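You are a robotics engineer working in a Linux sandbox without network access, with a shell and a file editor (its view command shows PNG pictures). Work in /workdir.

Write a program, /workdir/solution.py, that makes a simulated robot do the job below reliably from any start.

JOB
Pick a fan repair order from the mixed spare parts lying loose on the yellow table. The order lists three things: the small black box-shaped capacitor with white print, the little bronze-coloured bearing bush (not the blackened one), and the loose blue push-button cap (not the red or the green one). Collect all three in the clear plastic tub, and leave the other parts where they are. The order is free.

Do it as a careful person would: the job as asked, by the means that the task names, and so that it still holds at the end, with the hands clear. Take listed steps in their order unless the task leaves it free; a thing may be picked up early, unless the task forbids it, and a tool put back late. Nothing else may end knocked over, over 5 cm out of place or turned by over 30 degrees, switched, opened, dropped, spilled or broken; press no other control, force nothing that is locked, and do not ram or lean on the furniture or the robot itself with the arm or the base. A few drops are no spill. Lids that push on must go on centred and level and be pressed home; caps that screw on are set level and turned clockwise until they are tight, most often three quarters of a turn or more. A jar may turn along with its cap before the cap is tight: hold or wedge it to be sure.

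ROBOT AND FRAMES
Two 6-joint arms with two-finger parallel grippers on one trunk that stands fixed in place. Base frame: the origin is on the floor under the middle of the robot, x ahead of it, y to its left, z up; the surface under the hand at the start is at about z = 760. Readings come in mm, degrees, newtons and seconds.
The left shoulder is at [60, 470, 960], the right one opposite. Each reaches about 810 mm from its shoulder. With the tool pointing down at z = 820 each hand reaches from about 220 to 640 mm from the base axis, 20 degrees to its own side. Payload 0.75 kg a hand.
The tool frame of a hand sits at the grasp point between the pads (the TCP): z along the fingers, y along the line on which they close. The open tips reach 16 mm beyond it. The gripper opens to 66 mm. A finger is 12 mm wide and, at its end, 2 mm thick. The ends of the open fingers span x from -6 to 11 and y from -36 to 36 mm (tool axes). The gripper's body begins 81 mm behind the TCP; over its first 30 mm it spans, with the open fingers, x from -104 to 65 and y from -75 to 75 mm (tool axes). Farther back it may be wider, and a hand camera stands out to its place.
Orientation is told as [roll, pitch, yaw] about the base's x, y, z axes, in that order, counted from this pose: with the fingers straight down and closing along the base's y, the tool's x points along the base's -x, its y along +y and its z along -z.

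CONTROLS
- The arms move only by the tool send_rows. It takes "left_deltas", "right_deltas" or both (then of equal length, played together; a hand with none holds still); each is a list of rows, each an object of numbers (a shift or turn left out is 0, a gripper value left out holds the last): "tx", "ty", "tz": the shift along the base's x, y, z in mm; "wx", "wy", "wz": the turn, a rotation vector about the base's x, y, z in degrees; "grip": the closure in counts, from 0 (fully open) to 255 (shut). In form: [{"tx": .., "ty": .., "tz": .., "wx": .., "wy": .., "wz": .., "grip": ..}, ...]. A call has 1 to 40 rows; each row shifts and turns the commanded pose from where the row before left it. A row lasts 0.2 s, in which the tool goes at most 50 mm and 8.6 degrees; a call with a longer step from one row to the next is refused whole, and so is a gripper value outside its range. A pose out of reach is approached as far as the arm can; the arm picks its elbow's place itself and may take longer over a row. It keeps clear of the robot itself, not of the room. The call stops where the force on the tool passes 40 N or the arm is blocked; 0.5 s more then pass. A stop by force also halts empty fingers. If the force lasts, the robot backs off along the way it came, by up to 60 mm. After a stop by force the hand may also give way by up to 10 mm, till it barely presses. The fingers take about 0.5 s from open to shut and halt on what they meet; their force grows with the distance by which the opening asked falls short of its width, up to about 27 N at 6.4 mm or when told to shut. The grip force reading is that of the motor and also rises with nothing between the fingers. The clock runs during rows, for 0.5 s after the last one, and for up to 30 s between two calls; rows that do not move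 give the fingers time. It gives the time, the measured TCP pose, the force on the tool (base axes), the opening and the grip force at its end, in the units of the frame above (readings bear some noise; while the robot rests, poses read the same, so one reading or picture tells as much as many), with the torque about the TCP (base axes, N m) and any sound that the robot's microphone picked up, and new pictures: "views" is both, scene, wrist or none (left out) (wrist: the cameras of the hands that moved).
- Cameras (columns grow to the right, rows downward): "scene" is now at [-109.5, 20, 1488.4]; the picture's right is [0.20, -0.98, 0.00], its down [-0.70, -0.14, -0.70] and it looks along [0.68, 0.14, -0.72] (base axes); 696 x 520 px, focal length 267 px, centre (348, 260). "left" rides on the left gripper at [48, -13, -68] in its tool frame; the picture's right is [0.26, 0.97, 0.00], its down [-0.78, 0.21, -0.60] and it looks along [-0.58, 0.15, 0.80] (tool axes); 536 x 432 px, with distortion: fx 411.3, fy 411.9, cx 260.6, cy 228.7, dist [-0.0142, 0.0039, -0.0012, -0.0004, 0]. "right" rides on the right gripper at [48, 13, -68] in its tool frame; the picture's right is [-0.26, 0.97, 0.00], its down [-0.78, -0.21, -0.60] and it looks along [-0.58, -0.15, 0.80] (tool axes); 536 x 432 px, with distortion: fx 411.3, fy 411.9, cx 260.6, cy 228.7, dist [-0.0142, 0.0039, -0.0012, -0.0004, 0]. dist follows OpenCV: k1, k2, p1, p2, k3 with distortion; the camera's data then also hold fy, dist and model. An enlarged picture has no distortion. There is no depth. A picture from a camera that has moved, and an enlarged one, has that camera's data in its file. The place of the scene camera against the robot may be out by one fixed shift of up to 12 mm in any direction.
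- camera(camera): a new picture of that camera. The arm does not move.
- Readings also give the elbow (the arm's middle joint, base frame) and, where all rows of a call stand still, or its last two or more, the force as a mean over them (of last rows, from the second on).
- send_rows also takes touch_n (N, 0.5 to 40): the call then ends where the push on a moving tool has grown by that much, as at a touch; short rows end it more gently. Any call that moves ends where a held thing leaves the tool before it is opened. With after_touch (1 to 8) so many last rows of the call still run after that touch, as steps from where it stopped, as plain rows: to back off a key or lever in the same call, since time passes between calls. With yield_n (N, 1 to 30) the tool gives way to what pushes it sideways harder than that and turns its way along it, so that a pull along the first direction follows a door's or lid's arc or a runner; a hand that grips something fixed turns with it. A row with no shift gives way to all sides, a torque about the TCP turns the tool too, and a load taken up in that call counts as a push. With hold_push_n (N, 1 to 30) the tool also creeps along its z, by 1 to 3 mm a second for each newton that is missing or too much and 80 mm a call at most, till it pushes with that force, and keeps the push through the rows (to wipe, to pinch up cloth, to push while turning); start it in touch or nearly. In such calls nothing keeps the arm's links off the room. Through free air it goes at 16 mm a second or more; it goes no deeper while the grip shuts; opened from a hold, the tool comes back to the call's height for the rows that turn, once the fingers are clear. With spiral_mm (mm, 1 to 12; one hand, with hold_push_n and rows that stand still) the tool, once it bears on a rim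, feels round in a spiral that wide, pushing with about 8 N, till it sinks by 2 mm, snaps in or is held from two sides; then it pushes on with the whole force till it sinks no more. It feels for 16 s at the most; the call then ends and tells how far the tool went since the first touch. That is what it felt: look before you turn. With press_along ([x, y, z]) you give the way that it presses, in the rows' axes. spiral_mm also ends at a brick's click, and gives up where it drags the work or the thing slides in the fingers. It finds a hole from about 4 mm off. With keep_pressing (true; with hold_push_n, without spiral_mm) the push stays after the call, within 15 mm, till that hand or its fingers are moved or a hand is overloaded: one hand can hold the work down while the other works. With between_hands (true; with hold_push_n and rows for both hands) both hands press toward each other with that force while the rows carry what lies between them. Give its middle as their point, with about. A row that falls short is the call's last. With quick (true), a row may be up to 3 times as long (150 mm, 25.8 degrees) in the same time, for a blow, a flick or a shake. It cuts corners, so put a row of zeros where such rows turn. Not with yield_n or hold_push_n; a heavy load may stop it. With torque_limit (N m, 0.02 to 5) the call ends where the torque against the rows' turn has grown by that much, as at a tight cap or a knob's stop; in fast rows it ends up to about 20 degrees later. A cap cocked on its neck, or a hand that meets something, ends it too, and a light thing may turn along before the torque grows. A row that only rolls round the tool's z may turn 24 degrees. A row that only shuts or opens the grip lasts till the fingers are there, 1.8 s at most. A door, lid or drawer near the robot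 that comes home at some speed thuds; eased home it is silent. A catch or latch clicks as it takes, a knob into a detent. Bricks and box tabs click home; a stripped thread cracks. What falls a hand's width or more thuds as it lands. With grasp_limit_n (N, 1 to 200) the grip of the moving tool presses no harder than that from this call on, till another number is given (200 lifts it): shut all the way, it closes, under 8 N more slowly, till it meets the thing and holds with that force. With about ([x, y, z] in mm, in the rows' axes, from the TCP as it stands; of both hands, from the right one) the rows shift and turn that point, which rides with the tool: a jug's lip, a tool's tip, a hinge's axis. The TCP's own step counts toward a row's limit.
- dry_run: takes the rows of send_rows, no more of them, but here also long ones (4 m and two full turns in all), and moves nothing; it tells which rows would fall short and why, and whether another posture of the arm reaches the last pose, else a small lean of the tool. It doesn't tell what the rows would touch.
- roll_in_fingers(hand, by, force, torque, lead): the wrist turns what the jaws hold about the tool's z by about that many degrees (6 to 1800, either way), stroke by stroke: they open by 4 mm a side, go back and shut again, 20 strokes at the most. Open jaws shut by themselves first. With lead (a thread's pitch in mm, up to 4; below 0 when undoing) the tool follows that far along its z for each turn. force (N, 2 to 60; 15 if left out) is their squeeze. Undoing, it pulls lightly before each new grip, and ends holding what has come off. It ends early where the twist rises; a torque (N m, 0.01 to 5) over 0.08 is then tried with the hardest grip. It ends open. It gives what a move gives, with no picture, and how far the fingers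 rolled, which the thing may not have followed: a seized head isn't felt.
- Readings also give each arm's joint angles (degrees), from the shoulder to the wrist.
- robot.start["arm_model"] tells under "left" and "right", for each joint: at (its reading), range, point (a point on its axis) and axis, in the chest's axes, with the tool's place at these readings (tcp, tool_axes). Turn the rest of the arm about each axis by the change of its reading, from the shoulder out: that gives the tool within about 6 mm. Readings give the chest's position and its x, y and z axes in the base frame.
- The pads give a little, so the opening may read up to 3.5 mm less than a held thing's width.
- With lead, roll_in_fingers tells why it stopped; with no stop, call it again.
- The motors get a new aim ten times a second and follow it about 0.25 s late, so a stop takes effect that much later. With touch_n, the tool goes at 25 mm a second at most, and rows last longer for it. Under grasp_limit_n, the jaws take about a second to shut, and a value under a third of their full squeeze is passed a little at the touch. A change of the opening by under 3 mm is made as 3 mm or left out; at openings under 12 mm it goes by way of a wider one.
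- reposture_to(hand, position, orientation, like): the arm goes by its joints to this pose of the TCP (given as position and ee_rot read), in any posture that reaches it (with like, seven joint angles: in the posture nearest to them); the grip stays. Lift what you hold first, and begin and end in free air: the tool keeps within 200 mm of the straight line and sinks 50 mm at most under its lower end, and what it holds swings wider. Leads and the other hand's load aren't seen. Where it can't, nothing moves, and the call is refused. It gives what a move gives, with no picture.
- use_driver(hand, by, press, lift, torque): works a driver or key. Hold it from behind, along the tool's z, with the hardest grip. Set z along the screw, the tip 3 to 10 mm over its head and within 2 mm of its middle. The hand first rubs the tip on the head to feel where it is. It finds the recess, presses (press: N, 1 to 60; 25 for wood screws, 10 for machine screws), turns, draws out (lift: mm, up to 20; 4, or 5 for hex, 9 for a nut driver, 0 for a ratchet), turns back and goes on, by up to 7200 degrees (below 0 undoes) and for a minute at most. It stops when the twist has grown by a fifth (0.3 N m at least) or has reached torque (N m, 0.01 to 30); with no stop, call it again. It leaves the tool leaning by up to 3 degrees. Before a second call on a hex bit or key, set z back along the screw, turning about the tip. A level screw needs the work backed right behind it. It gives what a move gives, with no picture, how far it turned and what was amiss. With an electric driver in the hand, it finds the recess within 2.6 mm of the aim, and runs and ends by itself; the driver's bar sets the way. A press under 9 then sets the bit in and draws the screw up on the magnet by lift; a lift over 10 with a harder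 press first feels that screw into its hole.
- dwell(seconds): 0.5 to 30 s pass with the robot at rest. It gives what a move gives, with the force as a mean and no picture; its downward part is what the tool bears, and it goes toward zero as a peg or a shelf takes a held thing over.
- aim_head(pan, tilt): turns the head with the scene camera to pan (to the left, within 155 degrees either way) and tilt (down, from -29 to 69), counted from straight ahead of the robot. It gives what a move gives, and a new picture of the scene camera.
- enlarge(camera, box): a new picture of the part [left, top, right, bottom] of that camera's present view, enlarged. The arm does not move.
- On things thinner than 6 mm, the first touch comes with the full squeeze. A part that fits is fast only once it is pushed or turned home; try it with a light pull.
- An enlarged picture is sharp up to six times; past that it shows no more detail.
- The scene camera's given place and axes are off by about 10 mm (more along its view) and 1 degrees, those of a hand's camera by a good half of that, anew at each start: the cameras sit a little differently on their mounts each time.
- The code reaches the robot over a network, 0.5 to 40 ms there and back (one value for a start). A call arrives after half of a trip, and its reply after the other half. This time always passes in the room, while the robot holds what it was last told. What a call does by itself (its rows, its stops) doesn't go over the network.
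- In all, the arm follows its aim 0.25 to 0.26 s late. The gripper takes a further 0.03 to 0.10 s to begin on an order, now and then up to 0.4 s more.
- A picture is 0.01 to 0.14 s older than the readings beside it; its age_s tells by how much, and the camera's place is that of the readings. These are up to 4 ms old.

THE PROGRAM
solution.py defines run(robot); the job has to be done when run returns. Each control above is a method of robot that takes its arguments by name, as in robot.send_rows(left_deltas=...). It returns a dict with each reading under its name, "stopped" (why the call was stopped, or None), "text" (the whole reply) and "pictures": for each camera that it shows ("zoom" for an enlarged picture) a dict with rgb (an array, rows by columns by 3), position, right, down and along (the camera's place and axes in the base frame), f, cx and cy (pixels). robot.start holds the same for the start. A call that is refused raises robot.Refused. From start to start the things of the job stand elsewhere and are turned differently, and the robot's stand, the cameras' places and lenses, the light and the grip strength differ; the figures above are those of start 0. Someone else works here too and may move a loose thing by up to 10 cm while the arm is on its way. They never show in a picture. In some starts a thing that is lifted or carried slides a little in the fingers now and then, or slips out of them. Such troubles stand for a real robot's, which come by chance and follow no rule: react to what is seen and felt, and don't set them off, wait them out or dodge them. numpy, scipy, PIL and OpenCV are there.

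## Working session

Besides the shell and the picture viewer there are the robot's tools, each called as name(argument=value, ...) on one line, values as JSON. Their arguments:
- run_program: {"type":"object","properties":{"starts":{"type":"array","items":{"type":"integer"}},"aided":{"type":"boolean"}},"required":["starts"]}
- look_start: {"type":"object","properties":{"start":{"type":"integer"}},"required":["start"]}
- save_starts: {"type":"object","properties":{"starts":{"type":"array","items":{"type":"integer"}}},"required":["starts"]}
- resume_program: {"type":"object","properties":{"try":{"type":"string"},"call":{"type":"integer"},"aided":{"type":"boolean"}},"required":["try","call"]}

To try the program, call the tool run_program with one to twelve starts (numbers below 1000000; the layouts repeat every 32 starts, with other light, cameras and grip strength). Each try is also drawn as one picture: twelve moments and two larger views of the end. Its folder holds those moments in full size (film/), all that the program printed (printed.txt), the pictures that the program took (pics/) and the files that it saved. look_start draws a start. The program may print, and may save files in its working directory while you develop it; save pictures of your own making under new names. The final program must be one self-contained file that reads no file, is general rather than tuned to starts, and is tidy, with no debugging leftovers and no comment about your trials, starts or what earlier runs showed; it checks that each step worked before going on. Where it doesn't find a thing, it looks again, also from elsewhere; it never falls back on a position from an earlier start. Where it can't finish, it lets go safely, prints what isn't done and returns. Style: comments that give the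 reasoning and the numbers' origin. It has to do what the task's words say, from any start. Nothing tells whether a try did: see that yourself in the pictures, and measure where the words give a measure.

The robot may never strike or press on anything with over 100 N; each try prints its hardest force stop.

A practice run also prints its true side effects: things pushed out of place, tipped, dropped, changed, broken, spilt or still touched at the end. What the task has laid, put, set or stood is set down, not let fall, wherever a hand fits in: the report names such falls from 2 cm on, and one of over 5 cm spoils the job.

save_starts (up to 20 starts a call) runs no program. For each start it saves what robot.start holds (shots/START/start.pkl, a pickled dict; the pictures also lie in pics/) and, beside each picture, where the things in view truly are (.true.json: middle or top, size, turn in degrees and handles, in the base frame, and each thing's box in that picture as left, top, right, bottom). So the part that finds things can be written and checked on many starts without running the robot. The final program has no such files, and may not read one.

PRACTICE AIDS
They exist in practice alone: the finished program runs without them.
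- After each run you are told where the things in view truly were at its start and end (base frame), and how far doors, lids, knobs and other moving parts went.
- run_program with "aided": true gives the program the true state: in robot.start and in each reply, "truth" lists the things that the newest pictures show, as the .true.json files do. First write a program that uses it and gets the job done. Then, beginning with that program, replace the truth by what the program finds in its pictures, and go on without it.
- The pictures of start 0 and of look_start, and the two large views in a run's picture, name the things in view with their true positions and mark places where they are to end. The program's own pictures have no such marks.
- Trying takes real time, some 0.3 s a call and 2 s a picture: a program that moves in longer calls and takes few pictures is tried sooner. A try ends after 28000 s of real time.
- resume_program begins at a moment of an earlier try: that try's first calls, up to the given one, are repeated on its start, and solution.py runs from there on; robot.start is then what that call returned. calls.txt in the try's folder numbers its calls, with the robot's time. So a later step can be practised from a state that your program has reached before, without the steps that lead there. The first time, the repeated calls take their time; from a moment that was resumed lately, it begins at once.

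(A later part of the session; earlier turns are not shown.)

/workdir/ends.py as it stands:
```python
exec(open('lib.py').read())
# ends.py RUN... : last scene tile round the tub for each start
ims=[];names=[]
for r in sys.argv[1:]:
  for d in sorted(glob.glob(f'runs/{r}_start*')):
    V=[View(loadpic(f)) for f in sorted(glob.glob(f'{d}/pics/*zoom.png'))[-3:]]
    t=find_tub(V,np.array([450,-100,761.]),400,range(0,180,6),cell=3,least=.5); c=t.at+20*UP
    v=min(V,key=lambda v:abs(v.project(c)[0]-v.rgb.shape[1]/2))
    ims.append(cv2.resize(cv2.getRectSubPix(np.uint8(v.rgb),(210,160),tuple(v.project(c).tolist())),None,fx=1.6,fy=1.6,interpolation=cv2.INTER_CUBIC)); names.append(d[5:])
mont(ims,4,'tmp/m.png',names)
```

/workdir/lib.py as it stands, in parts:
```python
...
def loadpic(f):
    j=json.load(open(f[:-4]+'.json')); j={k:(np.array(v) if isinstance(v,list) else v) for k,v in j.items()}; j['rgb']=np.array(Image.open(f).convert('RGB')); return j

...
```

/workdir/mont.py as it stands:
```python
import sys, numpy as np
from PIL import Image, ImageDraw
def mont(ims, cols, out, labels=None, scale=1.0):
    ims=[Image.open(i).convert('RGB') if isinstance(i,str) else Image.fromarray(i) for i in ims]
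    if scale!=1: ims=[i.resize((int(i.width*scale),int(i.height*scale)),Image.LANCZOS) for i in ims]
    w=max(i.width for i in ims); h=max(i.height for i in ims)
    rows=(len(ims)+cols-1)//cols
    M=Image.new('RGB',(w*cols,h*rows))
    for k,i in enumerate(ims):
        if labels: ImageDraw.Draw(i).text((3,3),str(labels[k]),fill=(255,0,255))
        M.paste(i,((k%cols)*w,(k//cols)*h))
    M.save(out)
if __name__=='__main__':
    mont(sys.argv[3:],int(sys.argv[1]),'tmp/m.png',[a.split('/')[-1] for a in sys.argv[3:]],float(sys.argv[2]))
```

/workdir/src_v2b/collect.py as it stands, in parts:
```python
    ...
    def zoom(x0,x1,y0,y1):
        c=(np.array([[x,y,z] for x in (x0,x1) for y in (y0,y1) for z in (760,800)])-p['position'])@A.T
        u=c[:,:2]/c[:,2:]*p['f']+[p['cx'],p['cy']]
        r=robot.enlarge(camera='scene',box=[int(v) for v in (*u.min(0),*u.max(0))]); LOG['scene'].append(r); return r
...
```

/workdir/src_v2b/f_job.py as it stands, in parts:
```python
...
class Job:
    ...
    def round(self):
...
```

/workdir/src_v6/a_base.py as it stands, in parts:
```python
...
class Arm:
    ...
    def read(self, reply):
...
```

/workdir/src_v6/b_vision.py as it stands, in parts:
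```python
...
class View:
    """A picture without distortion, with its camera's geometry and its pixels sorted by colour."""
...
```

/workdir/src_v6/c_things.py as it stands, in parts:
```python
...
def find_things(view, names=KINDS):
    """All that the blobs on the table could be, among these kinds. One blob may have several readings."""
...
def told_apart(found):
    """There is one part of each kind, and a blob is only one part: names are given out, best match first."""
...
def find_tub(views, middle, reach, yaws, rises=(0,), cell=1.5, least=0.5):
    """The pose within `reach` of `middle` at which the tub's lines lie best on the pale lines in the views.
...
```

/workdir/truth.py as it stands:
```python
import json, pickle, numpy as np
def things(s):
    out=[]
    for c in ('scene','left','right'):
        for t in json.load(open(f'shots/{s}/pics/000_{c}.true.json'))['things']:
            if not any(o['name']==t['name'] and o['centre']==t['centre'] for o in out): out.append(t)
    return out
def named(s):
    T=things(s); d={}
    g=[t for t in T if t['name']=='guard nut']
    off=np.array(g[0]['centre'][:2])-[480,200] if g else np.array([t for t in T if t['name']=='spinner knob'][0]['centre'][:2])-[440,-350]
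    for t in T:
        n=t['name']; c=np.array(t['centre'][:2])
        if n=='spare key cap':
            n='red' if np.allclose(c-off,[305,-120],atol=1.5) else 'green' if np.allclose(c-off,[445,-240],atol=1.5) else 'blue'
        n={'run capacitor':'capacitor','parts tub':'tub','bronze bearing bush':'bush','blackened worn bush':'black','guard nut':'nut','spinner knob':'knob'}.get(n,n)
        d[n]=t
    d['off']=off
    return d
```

run_program(starts=[438,439,440,441,442,443,444,445,446,447])

```text
start 438: the program ran to its end; ended at 193 s after 198 calls; force stops 0; side effects: none; picture: runs/029_start438/film.png
truly, at the start (base frame, mm): run capacitor middle [378.0, -339.0, 767.0], turned -91.0 degrees; parts tub middle [417.0, -109.0, 780.0], turned -165.0 degrees; bronze bearing bush middle [354.0, 190.0, 765.0], turned 22.0 degrees; blackened worn bush middle [275.0, 130.0, 765.0], turned -90.0 degrees; spinner knob middle [390.0, -400.0, 773.0], turned -90.0 degrees; guard nut middle [430.0, 150.0, 766.0], turned -90.0 degrees; spare key cap middle [255.0, -170.0, 769.0], turned -90.0 degrees; ring clasp middle [585.0, -605.0, 764.0], turned to 50.0 degrees (shut 0.0, open 70.0); microfibre towel middle [743.0, -327.0, 773.0], its own corners [[776.0, -342.0, 763.0], [552.0, -379.0, 764.0], [774.0, -258.0, 790.0], [929.0, -296.0, 774.0]], 56% lying open
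truly, at the end (base frame, mm): run capacitor middle [437.0, -132.0, 771.0], turned -170.0 degrees; parts tub middle [422.0, -105.0, 780.0], turned -166.0 degrees; bronze bearing bush middle [401.0, -61.0, 769.0], turned 7.0 degrees; spinner knob middle [390.0, -400.0, 773.0], turned -90.0 degrees; spare key cap middle [395.0, -290.0, 769.0], turned -90.0 degrees; socket switch middle [545.0, 322.0, 794.0], turned to -12.0 degrees (shut -12.0, open 12.0); spare key cap middle [255.0, -170.0, 769.0], turned -90.0 degrees; guard nut middle [430.0, 150.0, 766.0], turned -90.0 degrees; blackened worn bush middle [275.0, 130.0, 765.0], turned -90.0 degrees; ring clasp middle [585.0, -605.0, 764.0], turned to 50.0 degrees (shut 0.0, open 70.0)
truly, parts that move: ring clasp turns from 0 (shut) to 70 (open) degrees: 50 at the start, 50 to 50 on the way, 50 at the end; socket switch turns from -12 (shut) to 12 (open) degrees: -12 at the start, -12 to -12 on the way, -12 at the end; tilt knob turns from -180 (shut) to 90 (open) degrees: -0 at the start, -0 to -0 on the way, -0 at the end; motor shaft turns from 0 (shut) to 360 (open) degrees: 0 at the start, 0 to 0 on the way, 0 at the end; fan motor turns from -15 (shut) to 23 (open) degrees: 20.2 at the start, 20.2 to 20.2 on the way, 20.2 at the end; left table drawer slides from 0 (shut) to 340 (open) mm: 0 at the start, 0 to 0 on the way, 0 at the end
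All three parts are in the tub.

start 439: the program ran to its end; ended at 244 s after 237 calls; force stops 0; side effects: none; picture: runs/029_start439/film.png
truly, at the start (base frame, mm): run capacitor middle [403.0, -113.0, 767.0], turned 99.0 degrees; parts tub middle [519.0, 49.0, 780.0], turned 97.0 degrees; bronze bearing bush middle [399.0, 119.0, 765.0], turned -104.0 degrees; spare key cap middle [355.0, -20.0, 769.0], turned -90.0 degrees; blackened worn bush middle [375.0, 280.0, 765.0], turned -90.0 degrees; spare key cap middle [495.0, -140.0, 769.0], turned -90.0 degrees; spinner knob middle [490.0, -250.0, 773.0], turned -90.0 degrees; guard nut middle [530.0, 300.0, 766.0], turned -90.0 degrees; left table drawer middle [490.0, 265.0, 658.0], slid to 0.0 (shut 0.0, open 340.0); right table drawer middle [490.0, -280.0, 658.0], slid to 0.0 (shut 0.0, open 340.0)
truly, at the end (base frame, mm): run capacitor middle [500.0, 55.0, 771.0], turned -157.0 degrees; parts tub middle [522.0, 46.0, 780.0], turned 97.0 degrees; bronze bearing bush middle [547.0, 34.0, 769.0], turned -79.0 degrees; spare key cap middle [498.0, 13.0, 773.0], turned 146.0 degrees; blackened worn bush middle [375.0, 280.0, 765.0], turned -90.0 degrees; spinner knob middle [490.0, -250.0, 773.0], turned -90.0 degrees; guard nut middle [530.0, 300.0, 766.0], turned -90.0 degrees; socket switch middle [644.0, 472.0, 794.0], turned to -12.0 degrees (shut -12.0, open 12.0); right table drawer middle [490.0, -280.0, 658.0], slid to 0.0 (shut 0.0, open 340.0); left table drawer middle [490.0, 265.0, 658.0], slid to 0.0 (shut 0.0, open 340.0); ring clasp middle [685.0, -455.0, 764.0], turned to 50.0 degrees (shut 0.0, open 70.0); spare key cap middle [355.0, -20.0, 769.0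], turned -90.0 degrees
truly, parts that move: left table drawer slides from 0 (shut) to 340 (open) mm: 0 at the start, 0 to 0 on the way, 0 at the end; right table drawer slides from 0 (shut) to 340 (open) mm: 0 at the start, 0 to 0 on the way, 0 at the end; socket switch turns from -12 (shut) to 12 (open) degrees: -12 at the start, -12 to -12 on the way, -12 at the end; ring clasp turns from 0 (shut) to 70 (open) degrees: 50 at the start, 50 to 50 on the way, 50 at the end; fan motor turns from -15 (shut) to 23 (open) degrees: 20.2 at the start, 20.2 to 20.2 on the way, 20.2 at the end; motor shaft turns from 0 (shut) to 360 (open) degrees: 0 at the start, 0 to 0 on the way, 0 at the end
All three parts are in the tub.

start 440: the program ran to its end; ended at 179 s after 197 calls; force stops 0; side effects: none; picture: runs/029_start440/film.png
truly, at the start (base frame, mm): run capacitor middle [321.0, -320.0, 767.0], turned -76.0 degrees; parts tub middle [406.0, -92.0, 780.0], turned -178.0 degrees; bronze bearing bush middle [363.0, 115.0, 765.0], turned 162.0 degrees; spare key cap middle [317.0, -39.0, 769.0], turned 109.0 degrees; blackened worn bush middle [275.0, 130.0, 765.0], turned -90.0 degrees; guard nut middle [430.0, 150.0, 766.0], turned -90.0 degrees; spare key cap middle [255.0, -170.0, 769.0], turned -90.0 degrees; spinner knob middle [390.0, -400.0, 773.0], turned -90.0 degrees; spare key cap middle [395.0, -290.0, 769.0], turned -90.0 degrees; socket switch middle [544.0, 322.0, 794.0], turned to -12.0 degrees (shut -12.0, open 12.0)
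truly, at the end (base frame, mm): run capacitor middle [409.0, -107.0, 771.0], turned -70.0 degrees; parts tub middle [408.0, -89.0, 780.0], turned -178.0 degrees; bronze bearing bush middle [409.0, -55.0, 769.0], turned 175.0 degrees; spare key cap middle [389.0, -66.0, 773.0], turned 134.0 degrees; spinner knob middle [390.0, -400.0, 773.0], turned -90.0 degrees; spare key cap middle [395.0, -290.0, 769.0], turned -90.0 degrees; socket switch middle [544.0, 322.0, 794.0], turned to -12.0 degrees (shut -12.0, open 12.0); spare key cap middle [255.0, -170.0, 769.0], turned -90.0 degrees; guard nut middle [430.0, 150.0, 766.0], turned -90.0 degrees; blackened worn bush middle [275.0, 130.0, 765.0], turned -90.0 degrees; ring clasp middle [585.0, -605.0, 764.0], turned to 50.0 degrees (shut 0.0, open 70.0)
truly, parts that move: socket switch turns from -12 (shut) to 12 (open) degrees: -12 at the start, -12 to -12 on the way, -12 at the end; ring clasp turns from 0 (shut) to 70 (open) degrees: 50 at the start, 50 to 50 on the way, 50 at the end; tilt knob turns from -180 (shut) to 90 (open) degrees: -0 at the start, -0 to -0 on the way, -0 at the end; motor shaft turns from 0 (shut) to 360 (open) degrees: 0 at the start, 0 to 0 on the way, 0 at the end; off button slides from 0 (shut) to 7 (open) mm: -0 at the start, -0 to -0 on the way, -0 at the end
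All three parts are in the tub.

start 441: the program ran to its end; ended at 212 s after 229 calls; force stops 0; side effects: none; picture: runs/029_start441/film.png
truly, at the start (base frame, mm): run capacitor middle [375.0, -337.0, 767.0], turned -74.0 degrees; parts tub middle [467.0, -69.0, 780.0], turned 16.0 degrees; bronze bearing bush middle [262.0, 51.0, 765.0], turned -134.0 degrees; spare key cap middle [378.0, -186.0, 769.0], turned 26.0 degrees; spinner knob middle [440.0, -450.0, 773.0], turned -90.0 degrees; spare key cap middle [445.0, -340.0, 769.0], turned -90.0 degrees; blackened worn bush middle [325.0, 80.0, 765.0], turned -90.0 degrees; guard nut middle [480.0, 100.0, 766.0], turned -90.0 degrees; right table drawer middle [440.0, -480.0, 658.0], slid to 0.0 (shut 0.0, open 340.0); left table drawer middle [440.0, 65.0, 658.0], slid to 0.0 (shut 0.0, open 340.0)
truly, at the end (base frame, mm): run capacitor middle [468.0, -80.0, 771.0], turned -74.0 degrees; parts tub middle [470.0, -66.0, 780.0], turned 16.0 degrees; bronze bearing bush middle [479.0, -30.0, 769.0], turned -121.0 degrees; spare key cap middle [445.0, -40.0, 773.0], turned 9.0 degrees; spinner knob middle [440.0, -450.0, 773.0], turned -90.0 degrees; spare key cap middle [445.0, -340.0, 769.0], turned -90.0 degrees; socket switch middle [595.0, 272.0, 794.0], turned to -12.0 degrees (shut -12.0, open 12.0); right table drawer middle [440.0, -480.0, 658.0], slid to 0.0 (shut 0.0, open 340.0); blackened worn bush middle [325.0, 80.0, 765.0], turned -90.0 degrees; guard nut middle [480.0, 100.0, 766.0], turned -90.0 degrees
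truly, parts that move: right table drawer slides from 0 (shut) to 340 (open) mm: 0 at the start, 0 to 0 on the way, 0 at the end; left table drawer slides from 0 (shut) to 340 (open) mm: 0 at the start, 0 to 0 on the way, 0 at the end; socket switch turns from -12 (shut) to 12 (open) degrees: -12 at the start, -12 to -12 on the way, -12 at the end; tilt knob turns from -180 (shut) to 90 (open) degrees: -0 at the start, -0 to -0 on the way, -0 at the end; high speed button slides from 0 (shut) to 7 (open) mm: -0 at the start, -0 to -0 on the way, -0 at the end; medium speed button slides from 0 (shut) to 7 (open) mm: -0 at the start, -0 to -0 on the way, -0 at the end; low speed button slides from 0 (shut) to 7 (open) mm: -0 at the start, -0 to -0 on the way, -0 at the end; motor shaft turns from 0 (shut) to 360 (open) degrees: 0 at the start, 0 to 0 on the way, 0 at the end
Looking again: the bronze bush is not where it was
All three parts are in the tub.

start 442: the program ran to its end; ended at 182 s after 187 calls; force stops 0; side effects: none; picture: runs/029_start442/film.png
truly, at the start (base frame, mm): run capacitor middle [372.0, -357.0, 767.0], turned 93.0 degrees; parts tub middle [479.0, -47.0, 780.0], turned 1.0 degrees; bronze bearing bush middle [278.0, 53.0, 765.0], turned 161.0 degrees; spare key cap middle [260.0, -109.0, 769.0], turned -134.0 degrees; blackened worn bush middle [325.0, 80.0, 765.0], turned -90.0 degrees; guard nut middle [480.0, 100.0, 766.0], turned -90.0 degrees; spare key cap middle [445.0, -340.0, 769.0], turned -90.0 degrees; spinner knob middle [440.0, -450.0, 773.0], turned -90.0 degrees; spare key cap middle [305.0, -220.0, 769.0], turned -90.0 degrees; left table drawer middle [440.0, 65.0, 658.0], slid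 to 0.0 (shut 0.0, open 340.0); socket switch middle [595.0, 272.0, 794.0], turned to -12.0 degrees (shut -12.0, open 12.0); right table drawer middle [440.0, -480.0, 658.0], slid to 0.0 (shut 0.0, open 340.0); microfibre towel middle [793.0, -377.0, 773.0], its own corners [[826.0, -392.0, 763.0], [602.0, -429.0, 764.0], [824.0, -308.0, 790.0], [979.0, -346.0, 774.0]], 56% lying open
truly, at the end (base frame, mm): run capacitor middle [462.0, -65.0, 771.0], turned 109.0 degrees; parts tub middle [481.0, -45.0, 780.0], turned 1.0 degrees; bronze bearing bush middle [484.0, 2.0, 769.0], turned 167.0 degrees; spare key cap middle [485.0, -15.0, 773.0], turned -123.0 degrees; spinner knob middle [440.0, -450.0, 773.0], turned -90.0 degrees; spare key cap middle [445.0, -340.0, 769.0], turned -90.0 degrees; spare key cap middle [305.0, -220.0, 769.0], turned -90.0 degrees; socket switch middle [595.0, 272.0, 794.0], turned to -12.0 degrees (shut -12.0, open 12.0); right table drawer middle [440.0, -480.0, 658.0], slid to 0.0 (shut 0.0, open 340.0); blackened worn bush middle [325.0, 80.0, 765.0], turned -90.0 degrees; guard nut middle [480.0, 100.0, 766.0], turned -90.0 degrees
truly, parts that move: left table drawer slides from 0 (shut) to 340 (open) mm: 0 at the start, 0 to 0 on the way, 0 at the end; socket switch turns from -12 (shut) to 12 (open) degrees: -12 at the start, -12 to -12 on the way, -12 at the end; right table drawer slides from 0 (shut) to 340 (open) mm: 0 at the start, 0 to 0 on the way, 0 at the end; ring clasp turns from 0 (shut) to 70 (open) degrees: 50 at the start, 50 to 50 on the way, 50 at the end; tilt knob turns from -180 (shut) to 90 (open) degrees: -0 at the start, -0 to -0 on the way, -0 at the end; motor shaft turns from 0 (shut) to 360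 (open) degrees: 0 at the start, 0 to 0 on the way, 0 at the end; medium speed button slides from 0 (shut) to 7 (open) mm: -0 at the start, -0 to -0 on the way, -0 at the end; low speed button slides from 0 (shut) to 7 (open) mm: -0 at the start, -0 to -0 on the way, -0 at the end
All three parts are in the tub.

start 443: the program ran to its end; ended at 254 s after 271 calls; force stops 0; side effects: none; picture: runs/029_start443/film.png
truly, at the start (base frame, mm): run capacitor middle [359.0, -424.0, 767.0], turned -94.0 degrees; parts tub middle [475.0, -75.0, 780.0], turned -150.0 degrees; bronze bearing bush middle [364.0, 104.0, 765.0], turned 133.0 degrees; spare key cap middle [329.0, -176.0, 769.0], turned 18.0 degrees; blackened worn bush middle [325.0, 80.0, 765.0], turned -90.0 degrees; spare key cap middle [445.0, -340.0, 769.0], turned -90.0 degrees; guard nut middle [480.0, 100.0, 766.0], turned -90.0 degrees; spare key cap middle [305.0, -220.0, 769.0], turned -90.0 degrees; spinner knob middle [440.0, -450.0, 773.0], turned -90.0 degrees; left table drawer middle [440.0, 65.0, 658.0], slid to 0.0 (shut 0.0, open 340.0); right table drawer middle [440.0, -480.0, 658.0], slid to 0.0 (shut 0.0, open 340.0)
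truly, at the end (base frame, mm): run capacitor middle [480.0, -86.0, 771.0], turned -43.0 degrees; parts tub middle [476.0, -68.0, 780.0], turned -150.0 degrees; bronze bearing bush middle [434.0, -54.0, 769.0], turned 105.0 degrees; spare key cap middle [467.0, -22.0, 773.0], turned 40.0 degrees; spinner knob middle [440.0, -450.0, 773.0], turned -90.0 degrees; spare key cap middle [445.0, -340.0, 769.0], turned -90.0 degrees; spare key cap middle [305.0, -220.0, 769.0], turned -90.0 degrees; socket switch middle [595.0, 272.0, 794.0], turned to -12.0 degrees (shut -12.0, open 12.0); right table drawer middle [440.0, -480.0, 658.0], slid to 0.0 (shut 0.0, open 340.0); blackened worn bush middle [325.0, 80.0, 765.0], turned -90.0 degrees; guard nut middle [480.0, 100.0, 766.0], turned -90.0 degrees
truly, parts that move: left table drawer slides from 0 (shut) to 340 (open) mm: 0 at the start, 0 to 0 on the way, 0 at the end; right table drawer slides from 0 (shut) to 340 (open) mm: 0 at the start, 0 to 0 on the way, 0 at the end; socket switch turns from -12 (shut) to 12 (open) degrees: -12 at the start, -12 to -12 on the way, -12 at the end; ring clasp turns from 0 (shut) to 70 (open) degrees: 50 at the start, 50 to 50 on the way, 50 at the end; motor shaft turns from 0 (shut) to 360 (open) degrees: 0 at the start, 0 to 0 on the way, 0 at the end
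Looking again: the fingers did not come down on the table beside the bronze bush
All three parts are in the tub.

start 444: the program ran to its end; ended at 311 s after 300 calls; force stops 0; side effects: none; picture: runs/029_start444/film.png
truly, at the start (base frame, mm): run capacitor middle [406.0, -47.0, 767.0], turned -141.0 degrees; parts tub middle [523.0, -59.0, 780.0], turned -2.0 degrees; bronze bearing bush middle [469.0, 142.0, 765.0], turned 9.0 degrees; spare key cap middle [466.0, 92.0, 769.0], turned -110.0 degrees; blackened worn bush middle [375.0, 230.0, 765.0], turned -90.0 degrees; spare key cap middle [355.0, -70.0, 769.0], turned -90.0 degrees; guard nut middle [530.0, 250.0, 766.0], turned -90.0 degrees; spare key cap middle [495.0, -190.0, 769.0], turned -90.0 degrees; spinner knob middle [490.0, -300.0, 773.0], turned -90.0 degrees; left table drawer middle [490.0, 215.0, 658.0], slid to 0.0 (shut 0.0, open 340.0); socket switch middle [645.0, 422.0, 794.0], turned to -12.0 degrees (shut -12.0, open 12.0)
truly, at the end (base frame, mm): run capacitor middle [527.0, -76.0, 771.0], turned 130.0 degrees; parts tub middle [527.0, -56.0, 780.0], turned -2.0 degrees; bronze bearing bush middle [530.0, -12.0, 769.0], turned -11.0 degrees; spare key cap middle [538.0, -38.0, 773.0], turned -112.0 degrees; blackened worn bush middle [375.0, 230.0, 765.0], turned -90.0 degrees; spinner knob middle [490.0, -300.0, 773.0], turned -90.0 degrees; guard nut middle [530.0, 250.0, 766.0], turned -90.0 degrees; spare key cap middle [495.0, -190.0, 769.0], turned -90.0 degrees; socket switch middle [645.0, 422.0, 794.0], turned to -12.0 degrees (shut -12.0, open 12.0); right table drawer middle [490.0, -330.0, 658.0], slid to 0.0 (shut 0.0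, open 340.0); spare key cap middle [355.0, -70.0, 769.0], turned -90.0 degrees; left table drawer middle [490.0, 215.0, 658.0], slid to 0.0 (shut 0.0, open 340.0); ring clasp middle [685.0, -505.0, 764.0], turned to 50.0 degrees (shut 0.0, open 70.0)
truly, parts that move: left table drawer slides from 0 (shut) to 340 (open) mm: 0 at the start, 0 to 0 on the way, 0 at the end; socket switch turns from -12 (shut) to 12 (open) degrees: -12 at the start, -12 to -12 on the way, -12 at the end; right table drawer slides from 0 (shut) to 340 (open) mm: 0 at the start, 0 to 0 on the way, 0 at the end; ring clasp turns from 0 (shut) to 70 (open) degrees: 50 at the start, 50 to 50 on the way, 50 at the end; motor shaft turns from 0 (shut) to 360 (open) degrees: 0 at the start, 0 to 0 on the way, 0 at the end; tilt knob turns from -180 (shut) to 90 (open) degrees: -0 at the start, -0 to -0 on the way, -0 at the end; high speed button slides from 0 (shut) to 7 (open) mm: -0 at the start, -0 to -0 on the way, -0 at the end; fan motor turns from -15 (shut) to 23 (open) degrees: 20.2 at the start, 20.2 to 20.2 on the way, 20.2 at the end
Looking again: the bronze bush is not where it was
All three parts are in the tub.

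start 445: the program ran to its end; ended at 213 s after 225 calls; force stops 0; side effects: none; picture: runs/029_start445/film.png
truly, at the start (base frame, mm): run capacitor middle [277.0, -198.0, 767.0], turned 58.0 degrees; parts tub middle [485.0, -71.0, 780.0], turned 84.0 degrees; spare key cap middle [313.0, -53.0, 769.0], turned -179.0 degrees; blackened worn bush middle [325.0, 180.0, 765.0], turned -90.0 degrees; guard nut middle [480.0, 200.0, 766.0], turned -90.0 degrees; spinner knob middle [440.0, -350.0, 773.0], turned -90.0 degrees; spare key cap middle [445.0, -240.0, 769.0], turned -90.0 degrees; spare key cap middle [305.0, -120.0, 769.0], turned -90.0 degrees; left table drawer middle [440.0, 165.0, 658.0], slid to 0.0 (shut 0.0, open 340.0); right table drawer middle [440.0, -380.0, 658.0], slid to 0.0 (shut 0.0, open 340.0); socket switch middle [595.0, 372.0, 794.0], turned to -12.0 degrees (shut -12.0, open 12.0)
truly, at the end (base frame, mm): run capacitor middle [457.0, -27.0, 771.0], turned 162.0 degrees; parts tub middle [476.0, -11.0, 780.0], turned 84.0 degrees; bronze bearing bush middle [526.0, 1.0, 769.0], turned 81.0 degrees; spare key cap middle [451.0, 19.0, 773.0], turned -160.0 degrees; spinner knob middle [440.0, -350.0, 773.0], turned -90.0 degrees; spare key cap middle [445.0, -240.0, 769.0], turned -90.0 degrees; blackened worn bush middle [325.0, 180.0, 765.0], turned -90.0 degrees; socket switch middle [595.0, 372.0, 794.0], turned to -12.0 degrees (shut -12.0, open 12.0); guard nut middle [480.0, 200.0, 766.0], turned -90.0 degrees; right table drawer middle [440.0, -380.0, 658.0], slid to 0.0 (shut 0.0, open 340.0); spare key cap middle [305.0, -120.0, 769.0], turned -90.0 degrees; ring clasp middle [635.0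, -555.0, 764.0], turned to 50.0 degrees (shut 0.0, open 70.0); left table drawer middle [440.0, 165.0, 658.0], slid to 0.0 (shut 0.0, open 340.0)
truly, parts that move: left table drawer slides from 0 (shut) to 340 (open) mm: 0 at the start, 0 to 0 on the way, 0 at the end; right table drawer slides from 0 (shut) to 340 (open) mm: 0 at the start, 0 to 0 on the way, 0 at the end; socket switch turns from -12 (shut) to 12 (open) degrees: -12 at the start, -12 to -12 on the way, -12 at the end; ring clasp turns from 0 (shut) to 70 (open) degrees: 50 at the start, 50 to 50 on the way, 50 at the end; motor shaft turns from 0 (shut) to 360 (open) degrees: 0 at the start, 0 to 0 on the way, 0 at the end; fan motor turns from -15 (shut) to 23 (open) degrees: 20.2 at the start, 20.2 to 20.2 on the way, 20.2 at the end
Looking again: stopped in row 10 (right hand): the held thing left the tool; the commanded pose is now the measured one
All three parts are in the tub.

start 446: the program ran to its end; ended at 182 s after 187 calls; force stops 0; side effects: none; picture: runs/029_start446/film.png
truly, at the start (base frame, mm): run capacitor middle [434.0, -139.0, 767.0], turned -56.0 degrees; parts tub middle [570.0, 30.0, 780.0], turned 45.0 degrees; bronze bearing bush middle [447.0, 115.0, 765.0], turned -160.0 degrees; spare key cap middle [406.0, 52.0, 769.0], turned -157.0 degrees; blackened worn bush middle [425.0, 280.0, 765.0], turned -90.0 degrees; spare key cap middle [405.0, -20.0, 769.0], turned -90.0 degrees; spare key cap middle [545.0, -140.0, 769.0], turned -90.0 degrees; spinner knob middle [540.0, -250.0, 773.0], turned -90.0 degrees; guard nut middle [580.0, 300.0, 766.0], turned -90.0 degrees; left table drawer middle [540.0, 265.0, 658.0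], slid to 0.0 (shut 0.0, open 340.0); right table drawer middle [540.0, -280.0, 658.0], slid to 0.0 (shut 0.0, open 340.0)
truly, at the end (base frame, mm): run capacitor middle [570.0, 42.0, 771.0], turned -50.0 degrees; parts tub middle [576.0, 31.0, 780.0], turned 46.0 degrees; bronze bearing bush middle [529.0, 64.0, 769.0], turned -161.0 degrees; spare key cap middle [549.0, 77.0, 773.0], turned -147.0 degrees; blackened worn bush middle [425.0, 280.0, 765.0], turned -90.0 degrees; spinner knob middle [540.0, -250.0, 773.0], turned -90.0 degrees; guard nut middle [580.0, 300.0, 766.0], turned -90.0 degrees; spare key cap middle [545.0, -140.0, 769.0], turned -90.0 degrees; right table drawer middle [540.0, -280.0, 658.0], slid to 0.0 (shut 0.0, open 340.0); socket switch middle [695.0, 472.0, 794.0], turned to -12.0 degrees (shut -12.0, open 12.0); left table drawer middle [540.0, 265.0, 658.0], slid to 0.0 (shut 0.0, open 340.0); spare key cap middle [405.0, -20.0, 769.0], turned -90.0 degrees
truly, parts that move: left table drawer slides from 0 (shut) to 340 (open) mm: 0 at the start, 0 to 0 on the way, 0 at the end; right table drawer slides from 0 (shut) to 340 (open) mm: 0 at the start, 0 to 0 on the way, 0 at the end; socket switch turns from -12 (shut) to 12 (open) degrees: -12 at the start, -12 to -12 on the way, -12 at the end; ring clasp turns from 0 (shut) to 70 (open) degrees: 50 at the start, 50 to 50 on the way, 50 at the end; tilt knob turns from -180 (shut) to 90 (open) degrees: -0 at the start, -0 to -0 on the way, -0 at the end; motor shaft turns from 0 (shut) to 360 (open) degrees: 0 at the start, 0 to 0 on the way, 0 at the end; high speed button slides from 0 (shut) to 7 (open) mm: -0 at the start, -0 to -0 on the way, -0 at the end
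Looking again: the capacitor is not where it was
All three parts are in the tub.

start 447: the program ran to its end; ended at 190 s after 191 calls; force stops 0; side effects: none; picture: runs/029_start447/film.png
truly, at the start (base frame, mm): run capacitor middle [461.0, -169.0, 767.0], turned -94.0 degrees; parts tub middle [465.0, -17.0, 780.0], turned 4.0 degrees; bronze bearing bush middle [418.0, 120.0, 765.0], turned 168.0 degrees; spare key cap middle [303.0, 72.0, 769.0], turned 35.0 degrees; blackened worn bush middle [325.0, 180.0, 765.0], turned -90.0 degrees; spare key cap middle [305.0, -120.0, 769.0], turned -90.0 degrees; guard nut middle [480.0, 200.0, 766.0], turned -90.0 degrees; spare key cap middle [445.0, -240.0, 769.0], turned -90.0 degrees; left table drawer middle [440.0, 165.0, 658.0], slid to 0.0 (shut 0.0, open 340.0); spinner knob middle [440.0, -350.0, 773.0], turned -90.0 degrees; socket switch middle [594.0, 372.0, 794.0], turned to -12.0 degrees (shut -12.0, open 12.0)
truly, at the end (base frame, mm): run capacitor middle [480.0, -27.0, 771.0], turned -44.0 degrees; parts tub middle [469.0, -11.0, 780.0], turned 3.0 degrees; bronze bearing bush middle [457.0, 23.0, 769.0], turned 143.0 degrees; spinner knob middle [440.0, -350.0, 773.0], turned -90.0 degrees; spare key cap middle [445.0, -240.0, 769.0], turned -90.0 degrees; blackened worn bush middle [325.0, 180.0, 765.0], turned -90.0 degrees; socket switch middle [594.0, 372.0, 794.0], turned to -12.0 degrees (shut -12.0, open 12.0); guard nut middle [480.0, 200.0, 766.0], turned -90.0 degrees; right table drawer middle [440.0, -380.0, 658.0], slid to 0.0 (shut 0.0, open 340.0); spare key cap middle [305.0, -120.0, 769.0], turned -90.0 degrees; ring clasp middle [635.0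, -555.0, 764.0], turned to 50.0 degrees (shut 0.0, open 70.0); left table drawer middle [440.0, 165.0, 658.0], slid to 0.0 (shut 0.0, open 340.0)
truly, parts that move: left table drawer slides from 0 (shut) to 340 (open) mm: 0 at the start, 0 to 0 on the way, 0 at the end; socket switch turns from -12 (shut) to 12 (open) degrees: -12 at the start, -12 to -12 on the way, -12 at the end; right table drawer slides from 0 (shut) to 340 (open) mm: 0 at the start, 0 to 0 on the way, 0 at the end; ring clasp turns from 0 (shut) to 70 (open) degrees: 50 at the start, 50 to 50 on the way, 50 at the end; motor shaft turns from 0 (shut) to 360 (open) degrees: 0 at the start, 0 to 0 on the way, 0 at the end; tilt knob turns from -180 (shut) to 90 (open) degrees: -0 at the start, -0 to -0 on the way, -0 at the end; low speed button slides from 0 (shut) to 7 (open) mm: -0 at the start, -0 to -0 on the way, -0 at the end; off button slides from 0 (shut) to 7 (open) mm: -0 at the start, -0 to -0 on the way, -0 at the end
Looking again: the blue cap is not where it was
All three parts are in the tub.
```

```bash
cd /workdir && python3 ends.py 028 && cp tmp/m.png tmp/m28.png && python3 ends.py 029 && cp tmp/m.png tmp/m29.png; md5sum solution.py
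```

```text
660e472309ba66c377a6fc7170fa0a48  solution.py
```

View /workdir/tmp/m28.png

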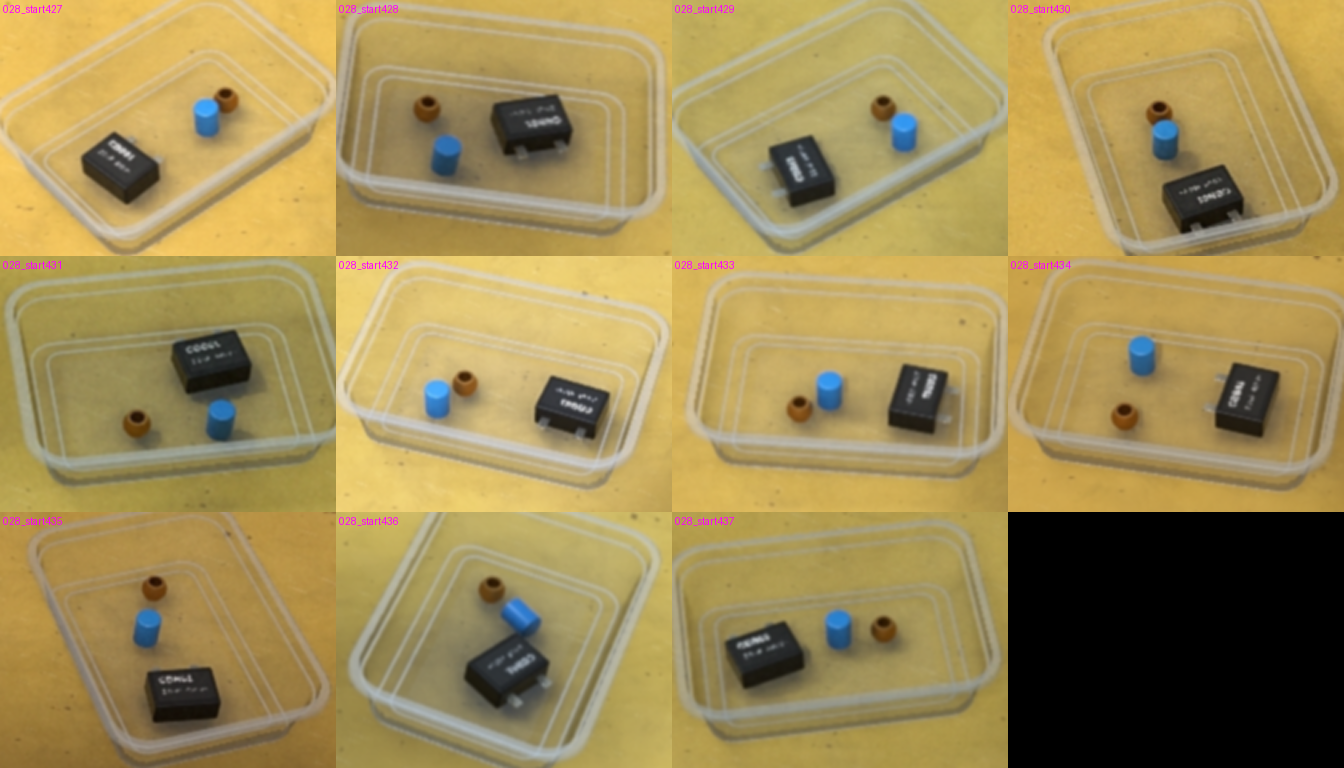

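View /workdir/tmp/m29.png

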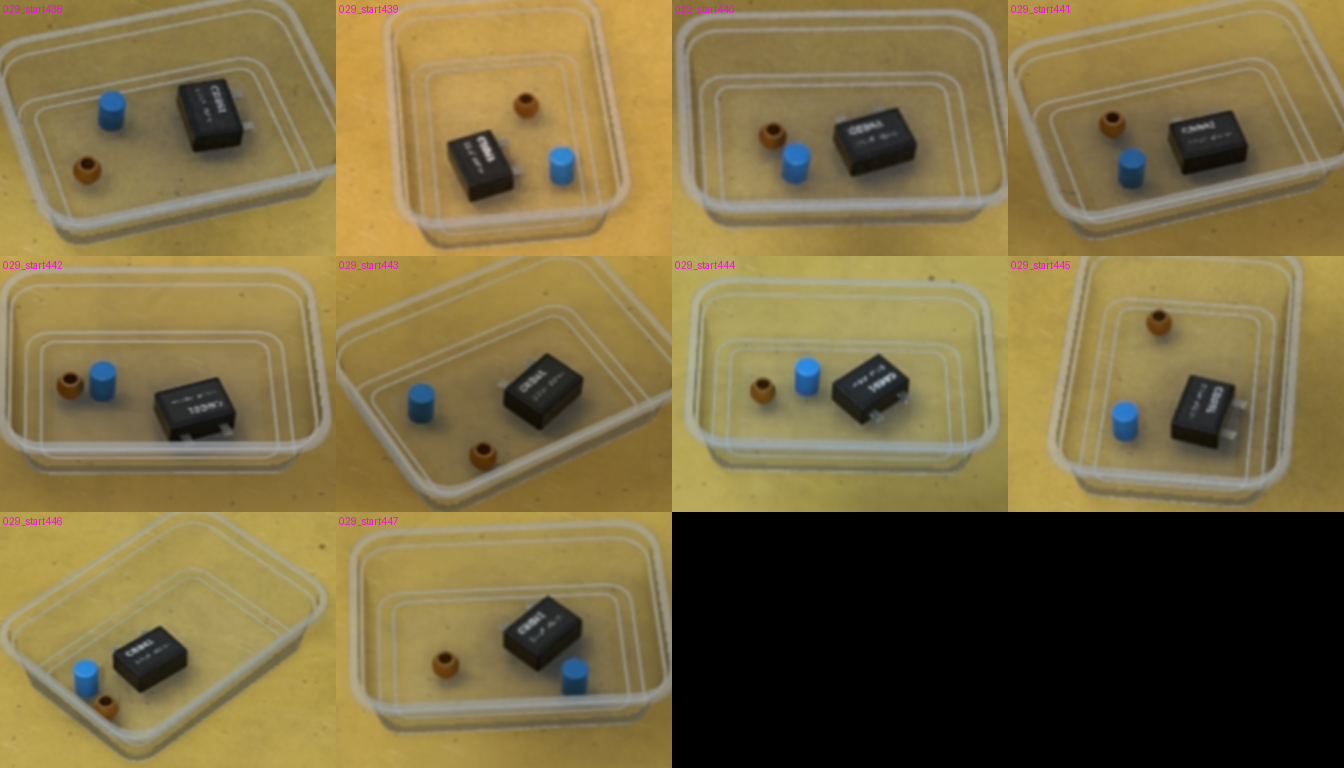

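```bash
cd /workdir && head -c 1500 runs/029_start443/calls.txt; echo ...; awk 'NR>=60 && NR<=135' runs/029_start443/calls.txt | cut -c1-170; ls runs/029_start443/pics | tr '\n' ' '
```

```text
1 2.1 s aim_head
2 4.6 s reposture_to
3 5.3 s send_rows
4 6.4 s reposture_to
5 7.1 s send_rows
6 7.2 s enlarge
7 7.2 s enlarge
8 7.3 s enlarge
9 10.6 s send_rows
10 11.5 s send_rows
11 11.5 s camera
12 12.6 s send_rows
13 13.5 s send_rows
14 13.6 s enlarge
15 14.2 s camera
16 15.7 s send_rows
17 15.7 s camera
18 16.9 s send_rows
19 17.6 s send_rows
20 18.4 s send_rows
21 19.1 s send_rows
22 19.8 s send_rows
23 20.6 s send_rows
24 21.3 s send_rows
25 22.0 s send_rows
26 22.7 s send_rows
27 23.4 s send_rows
28 24.2 s send_rows
29 24.9 s send_rows
30 25.6 s send_rows
31 26.4 s send_rows
32 27.1 s send_rows
33 27.8 s send_rows
34 28.5 s send_rows
35 29.3 s send_rows
36 30.0 s send_rows
37 30.7 s send_rows
38 32.4 s send_rows
39 34.0 s send_rows
40 38.7 s send_rows
41 38.8 s camera
42 41.2 s send_rows
43 41.9 s send_rows
44 42.6 s send_rows
45 43.3 s send_rows
46 44.1 s send_rows
47 44.8 s send_rows
48 45.5 s send_rows
49 46.2 s send_rows
50 47.0 s send_rows
51 47.7 s send_rows
52 48.4 s send_rows
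53 49.1 s send_rows
54 49.9 s send_rows
55 50.6 s send_rows
56 51.3 s send_rows
57 52.0 s send_rows
58 52.8 s send_rows
59 53.5 s send_rows
60 54.4 s send_rows
61 56.0 s send_rows
62 57.5 s send_rows
63 59.8 s send_rows
64 60.6 s reposture_to
65 61.3 s send_rows
66 61.3 s enlarge
67 61.4 s enlarge
68 61.4 s enlarge
69 67.0 s send_rows
70 68.0 s send_rows
71 68.1 s camera
72 70.3 s send_rows
73 71.6 s send_rows
74 71.6 s enlarge
75 72.0 s camera
76 73.4 s send_rows
77 73.4 s camera
78 74....
60 54.4 s send_rows
61 56.0 s send_rows
62 57.5 s send_rows
63 59.8 s send_rows
64 60.6 s reposture_to
65 61.3 s send_rows
66 61.3 s enlarge
67 61.4 s enlarge
68 61.4 s enlarge
69 67.0 s send_rows
70 68.0 s send_rows
71 68.1 s camera
72 70.3 s send_rows
73 71.6 s send_rows
74 71.6 s enlarge
75 72.0 s camera
76 73.4 s send_rows
77 73.4 s camera
78 74.2 s send_rows
79 75.1 s send_rows
80 75.8 s send_rows
81 76.5 s send_rows
82 77.3 s send_rows
83 78.0 s send_rows
84 78.7 s send_rows
85 80.2 s send_rows
86 82.0 s send_rows
87 85.3 s send_rows
88 86.1 s reposture_to
89 87.0 s send_rows
90 87.0 s enlarge
91 87.1 s enlarge
92 87.1 s enlarge
93 91.8 s send_rows
94 92.7 s send_rows
95 92.7 s camera
96 93.9 s send_rows
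97 94.9 s send_rows
98 94.9 s enlarge
99 95.4 s camera
100 96.6 s send_rows
101 96.6 s camera
102 97.4 s send_rows
103 98.1 s send_rows
104 98.8 s send_rows
105 99.5 s send_rows
106 100.3 s send_rows
107 101.0 s send_rows
108 101.7 s send_rows
109 102.5 s send_rows
110 103.2 s send_rows
111 103.9 s send_rows
112 104.6 s send_rows
113 106.4 s send_rows
114 108.1 s send_rows
115 110.8 s send_rows
116 111.6 s send_rows
117 112.4 s send_rows
118 113.1 s send_rows
119 114.0 s send_rows
120 114.8 s send_rows
121 115.5 s send_rows
122 116.2 s send_rows
123 116.9 s send_rows
124 117.7 s send_rows
125 118.4 s send_rows
126 119.1 s send_rows
127 119.8 s send_rows
128 120.5 s send_rows
129 121.3 s send_rows
130 122.0 s send_rows
131 122.7 s send_rows
132 123.5 s send_rows
133 124.2 s send_rows
134 124.9 s send_rows
135 125.6 s send_rows
000_left.json 000_left.png 000_right.json 000_right.png 000_scene.json 000_scene.png 001_scene.json 001_scene.png 007_zoom.json 007_zoom.png 008_zoom.json 008_zoom.png 009_zoom.json 009_zoom.png 012_right.json 012_right.png 016_zoom.json 016_zoom.png 017_right.json 017_right.png 019_right.json 019_right.png 047_right.json 047_right.png 076_zoom.json 076_zoom.png 077_zoom.json 077_zoom.png 078_zoom.json 078_zoom.png 082_right.json 082_right.png 085_zoom.json 085_zoom.png 086_right.json 086_right.png 089_right.json 089_right.png 104_zoom.json 104_zoom.png 105_zoom.json 105_zoom.png 106_zoom.json 106_zoom.png 110_left.json 110_left.png 113_zoom.json 113_zoom.png 114_left.json 114_left.png 116_left.json 116_left.png 173_zoom.json 173_zoom.png 174_zoom.json 174_zoom.png 175_zoom.json 175_zoom.png 179_right.json 179_right.png 182_zoom.json 182_zoom.png 183_right.json 183_right.png 185_right.json 185_right.png 204_right.json 204_right.png 239_zoom.json 239_zoom.png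 240_zoom.json 240_zoom.png 241_zoom.json 241_zoom.png 245_right.json 245_right.png 248_zoom.json 248_zoom.png 249_right.json 249_right.png 251_right.json 251_right.png 273_right.json 273_right.png 302_zoom.json 302_zoom.png 303_zoom.json 303_zoom.png 304_zoom.json 304_zoom.png 
```

View /workdir/runs/029_start445/film.png

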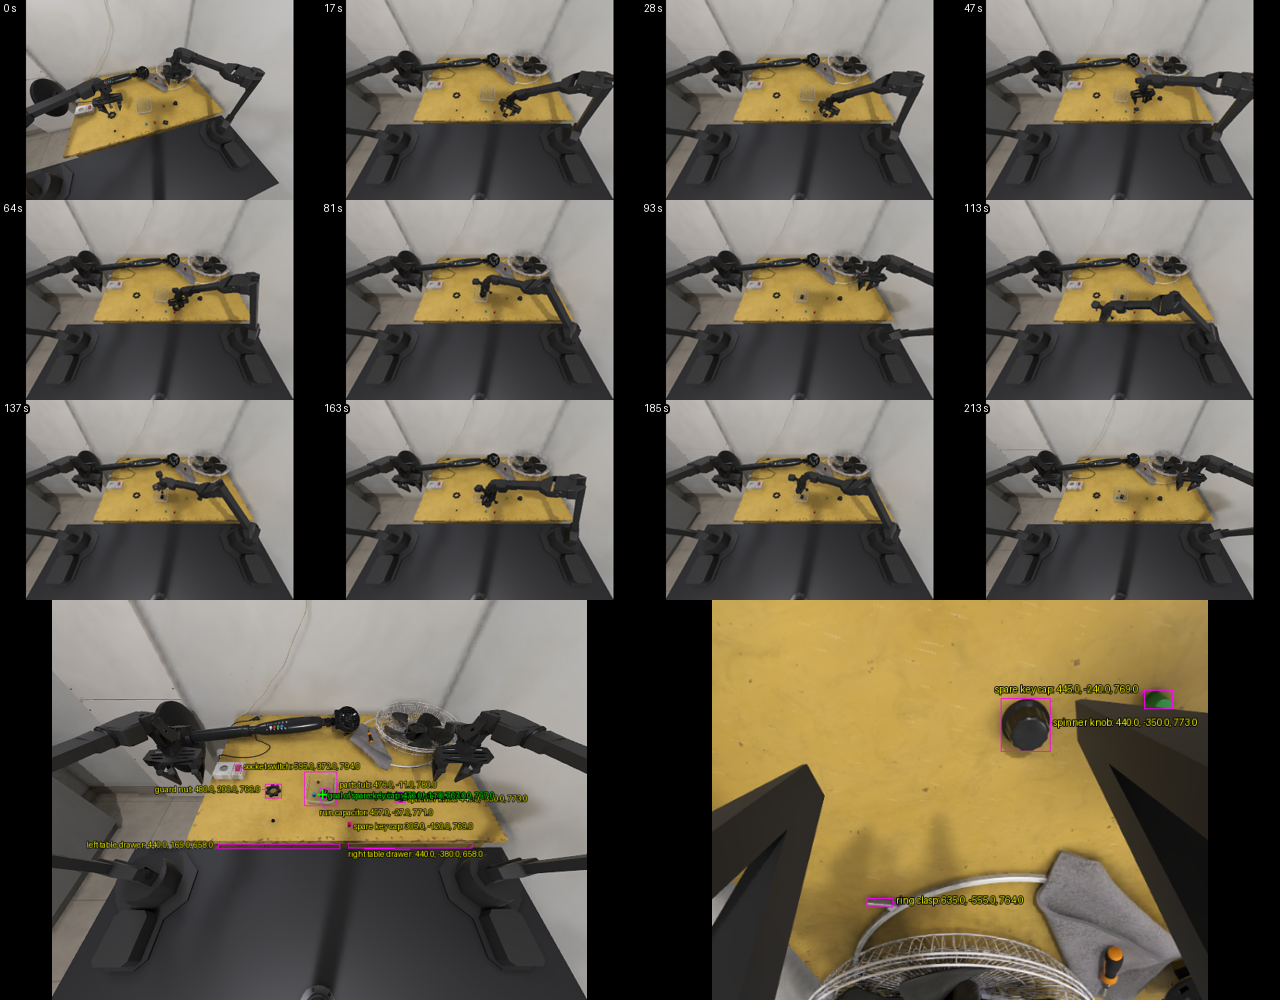

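```bash
cd /workdir && cat > t32.py <<'EOF'
exec(open('lib.py').read())
d='runs/029_start445'
for f in sorted(glob.glob(d+'/pics/*zoom.png'))[:12]:
    v=View(loadpic(f)); t=find_tub([v],np.array([480,-40,761.]),120,range(76,94,2),cell=2)
    c=told_apart(find_things(v)).get('capacitor')
    print(f[-12:], 'tub',t.at[:2].round(),t.yaw,round(t.match,2),'cap',c and c.at[:2].round())
print(open(d+'/calls.txt').read().split('\n')[30:48])
d='runs/029_start443'
ims=[];names=[]
for n in ('082_right','086_right','089_right','110_left','114_left','116_left'):
    p=loadpic(f'{d}/pics/{n}.png'); ims.append(np.uint8(p['rgb'])); names.append(n); print(n,np.round(p['position']),np.round(p['along'],2))
for n in ('077','078','105','106'):
    v=View(loadpic(f'{d}/pics/{n}_zoom.png')); print(n,{k:t.at[:2].round().tolist() for k,t in told_apart(find_things(v)).items()})
mont(ims,3,'tmp/m.png',names)
EOF
python3 t32.py
```

```text
006_zoom.png tub [366. -60.] 90 0.0 cap [ 293. -195.]
007_zoom.png tub [496. -66.] 84 0.56 cap [ 294. -195.]
008_zoom.png tub [496. -64.] 84 0.55 cap None
015_zoom.png tub [496. -66.] 84 0.56 cap [ 293. -195.]
048_zoom.png tub [374. -64.] 92 0.0 cap [ 345. -132.]
049_zoom.png tub [484.  -8.] 84 0.55 cap [ 345. -133.]
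050_zoom.png tub [486.  -6.] 84 0.53 cap None
057_zoom.png tub [484.  -8.] 84 0.55 cap None
113_zoom.png tub [366. -60.] 90 0.0 cap None
114_zoom.png tub [486.  -8.] 84 0.56 cap [474. -21.]
115_zoom.png tub [486.  -6.] 84 0.54 cap [474. -21.]
122_zoom.png tub [494.  -8.] 84 0.64 cap None
['31 27.0 s send_rows', '32 27.7 s send_rows', '33 29.2 s send_rows', '34 30.9 s send_rows', '35 35.1 s send_rows', '36 36.6 s send_rows', '37 37.3 s reposture_to', '38 38.6 s send_rows', '39 40.4 s send_rows', '40 41.1 s reposture_to', '41 42.2 s send_rows', '42 42.2 s enlarge', '43 42.2 s enlarge', '44 42.2 s enlarge', '45 47.1 s send_rows', '46 48.0 s send_rows', '47 48.0 s camera', '48 49.2 s send_rows']
082_right [291.  -8. 900.] [ 0.5  0.7 -0.4]
086_right [307.  26. 863.] [ 0.5  0.7 -0.4]
089_right [317.  47. 829.] [ 0.5  0.7 -0.4]
110_left [316. 152. 934.] [ 0.5 -0.3 -0.8]
114_left [320. 132. 898.] [ 0.5 -0.3 -0.8]
116_left [325. 127. 864.] [ 0.5 -0.3 -0.8]
077 {'capacitor': [466.0, -83.0], 'guard nut': [468.0, 112.0], 'bronze bush': [352.0, 116.0], 'blue cap': [316.0, -166.0], 'green cap': [430.0, -327.0], 'red cap': [293.0, -210.0], 'blackened bush': [312.0, 91.0]}
078 {'guard nut': [468.0, 112.0], 'bronze bush': [352.0, 116.0], 'blackened bush': [313.0, 91.0]}
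105 {'capacitor': [466.0, -83.0], 'guard nut': [468.0, 112.0], 'blue cap': [316.0, -166.0], 'bronze bush': [352.0, 116.0], 'green cap': [430.0, -327.0], 'red cap': [293.0, -210.0], 'blackened bush': [312.0, 91.0]}
106 {'guard nut': [468.0, 112.0], 'bronze bush': [352.0, 116.0], 'blackened bush': [313.0, 91.0]}
```

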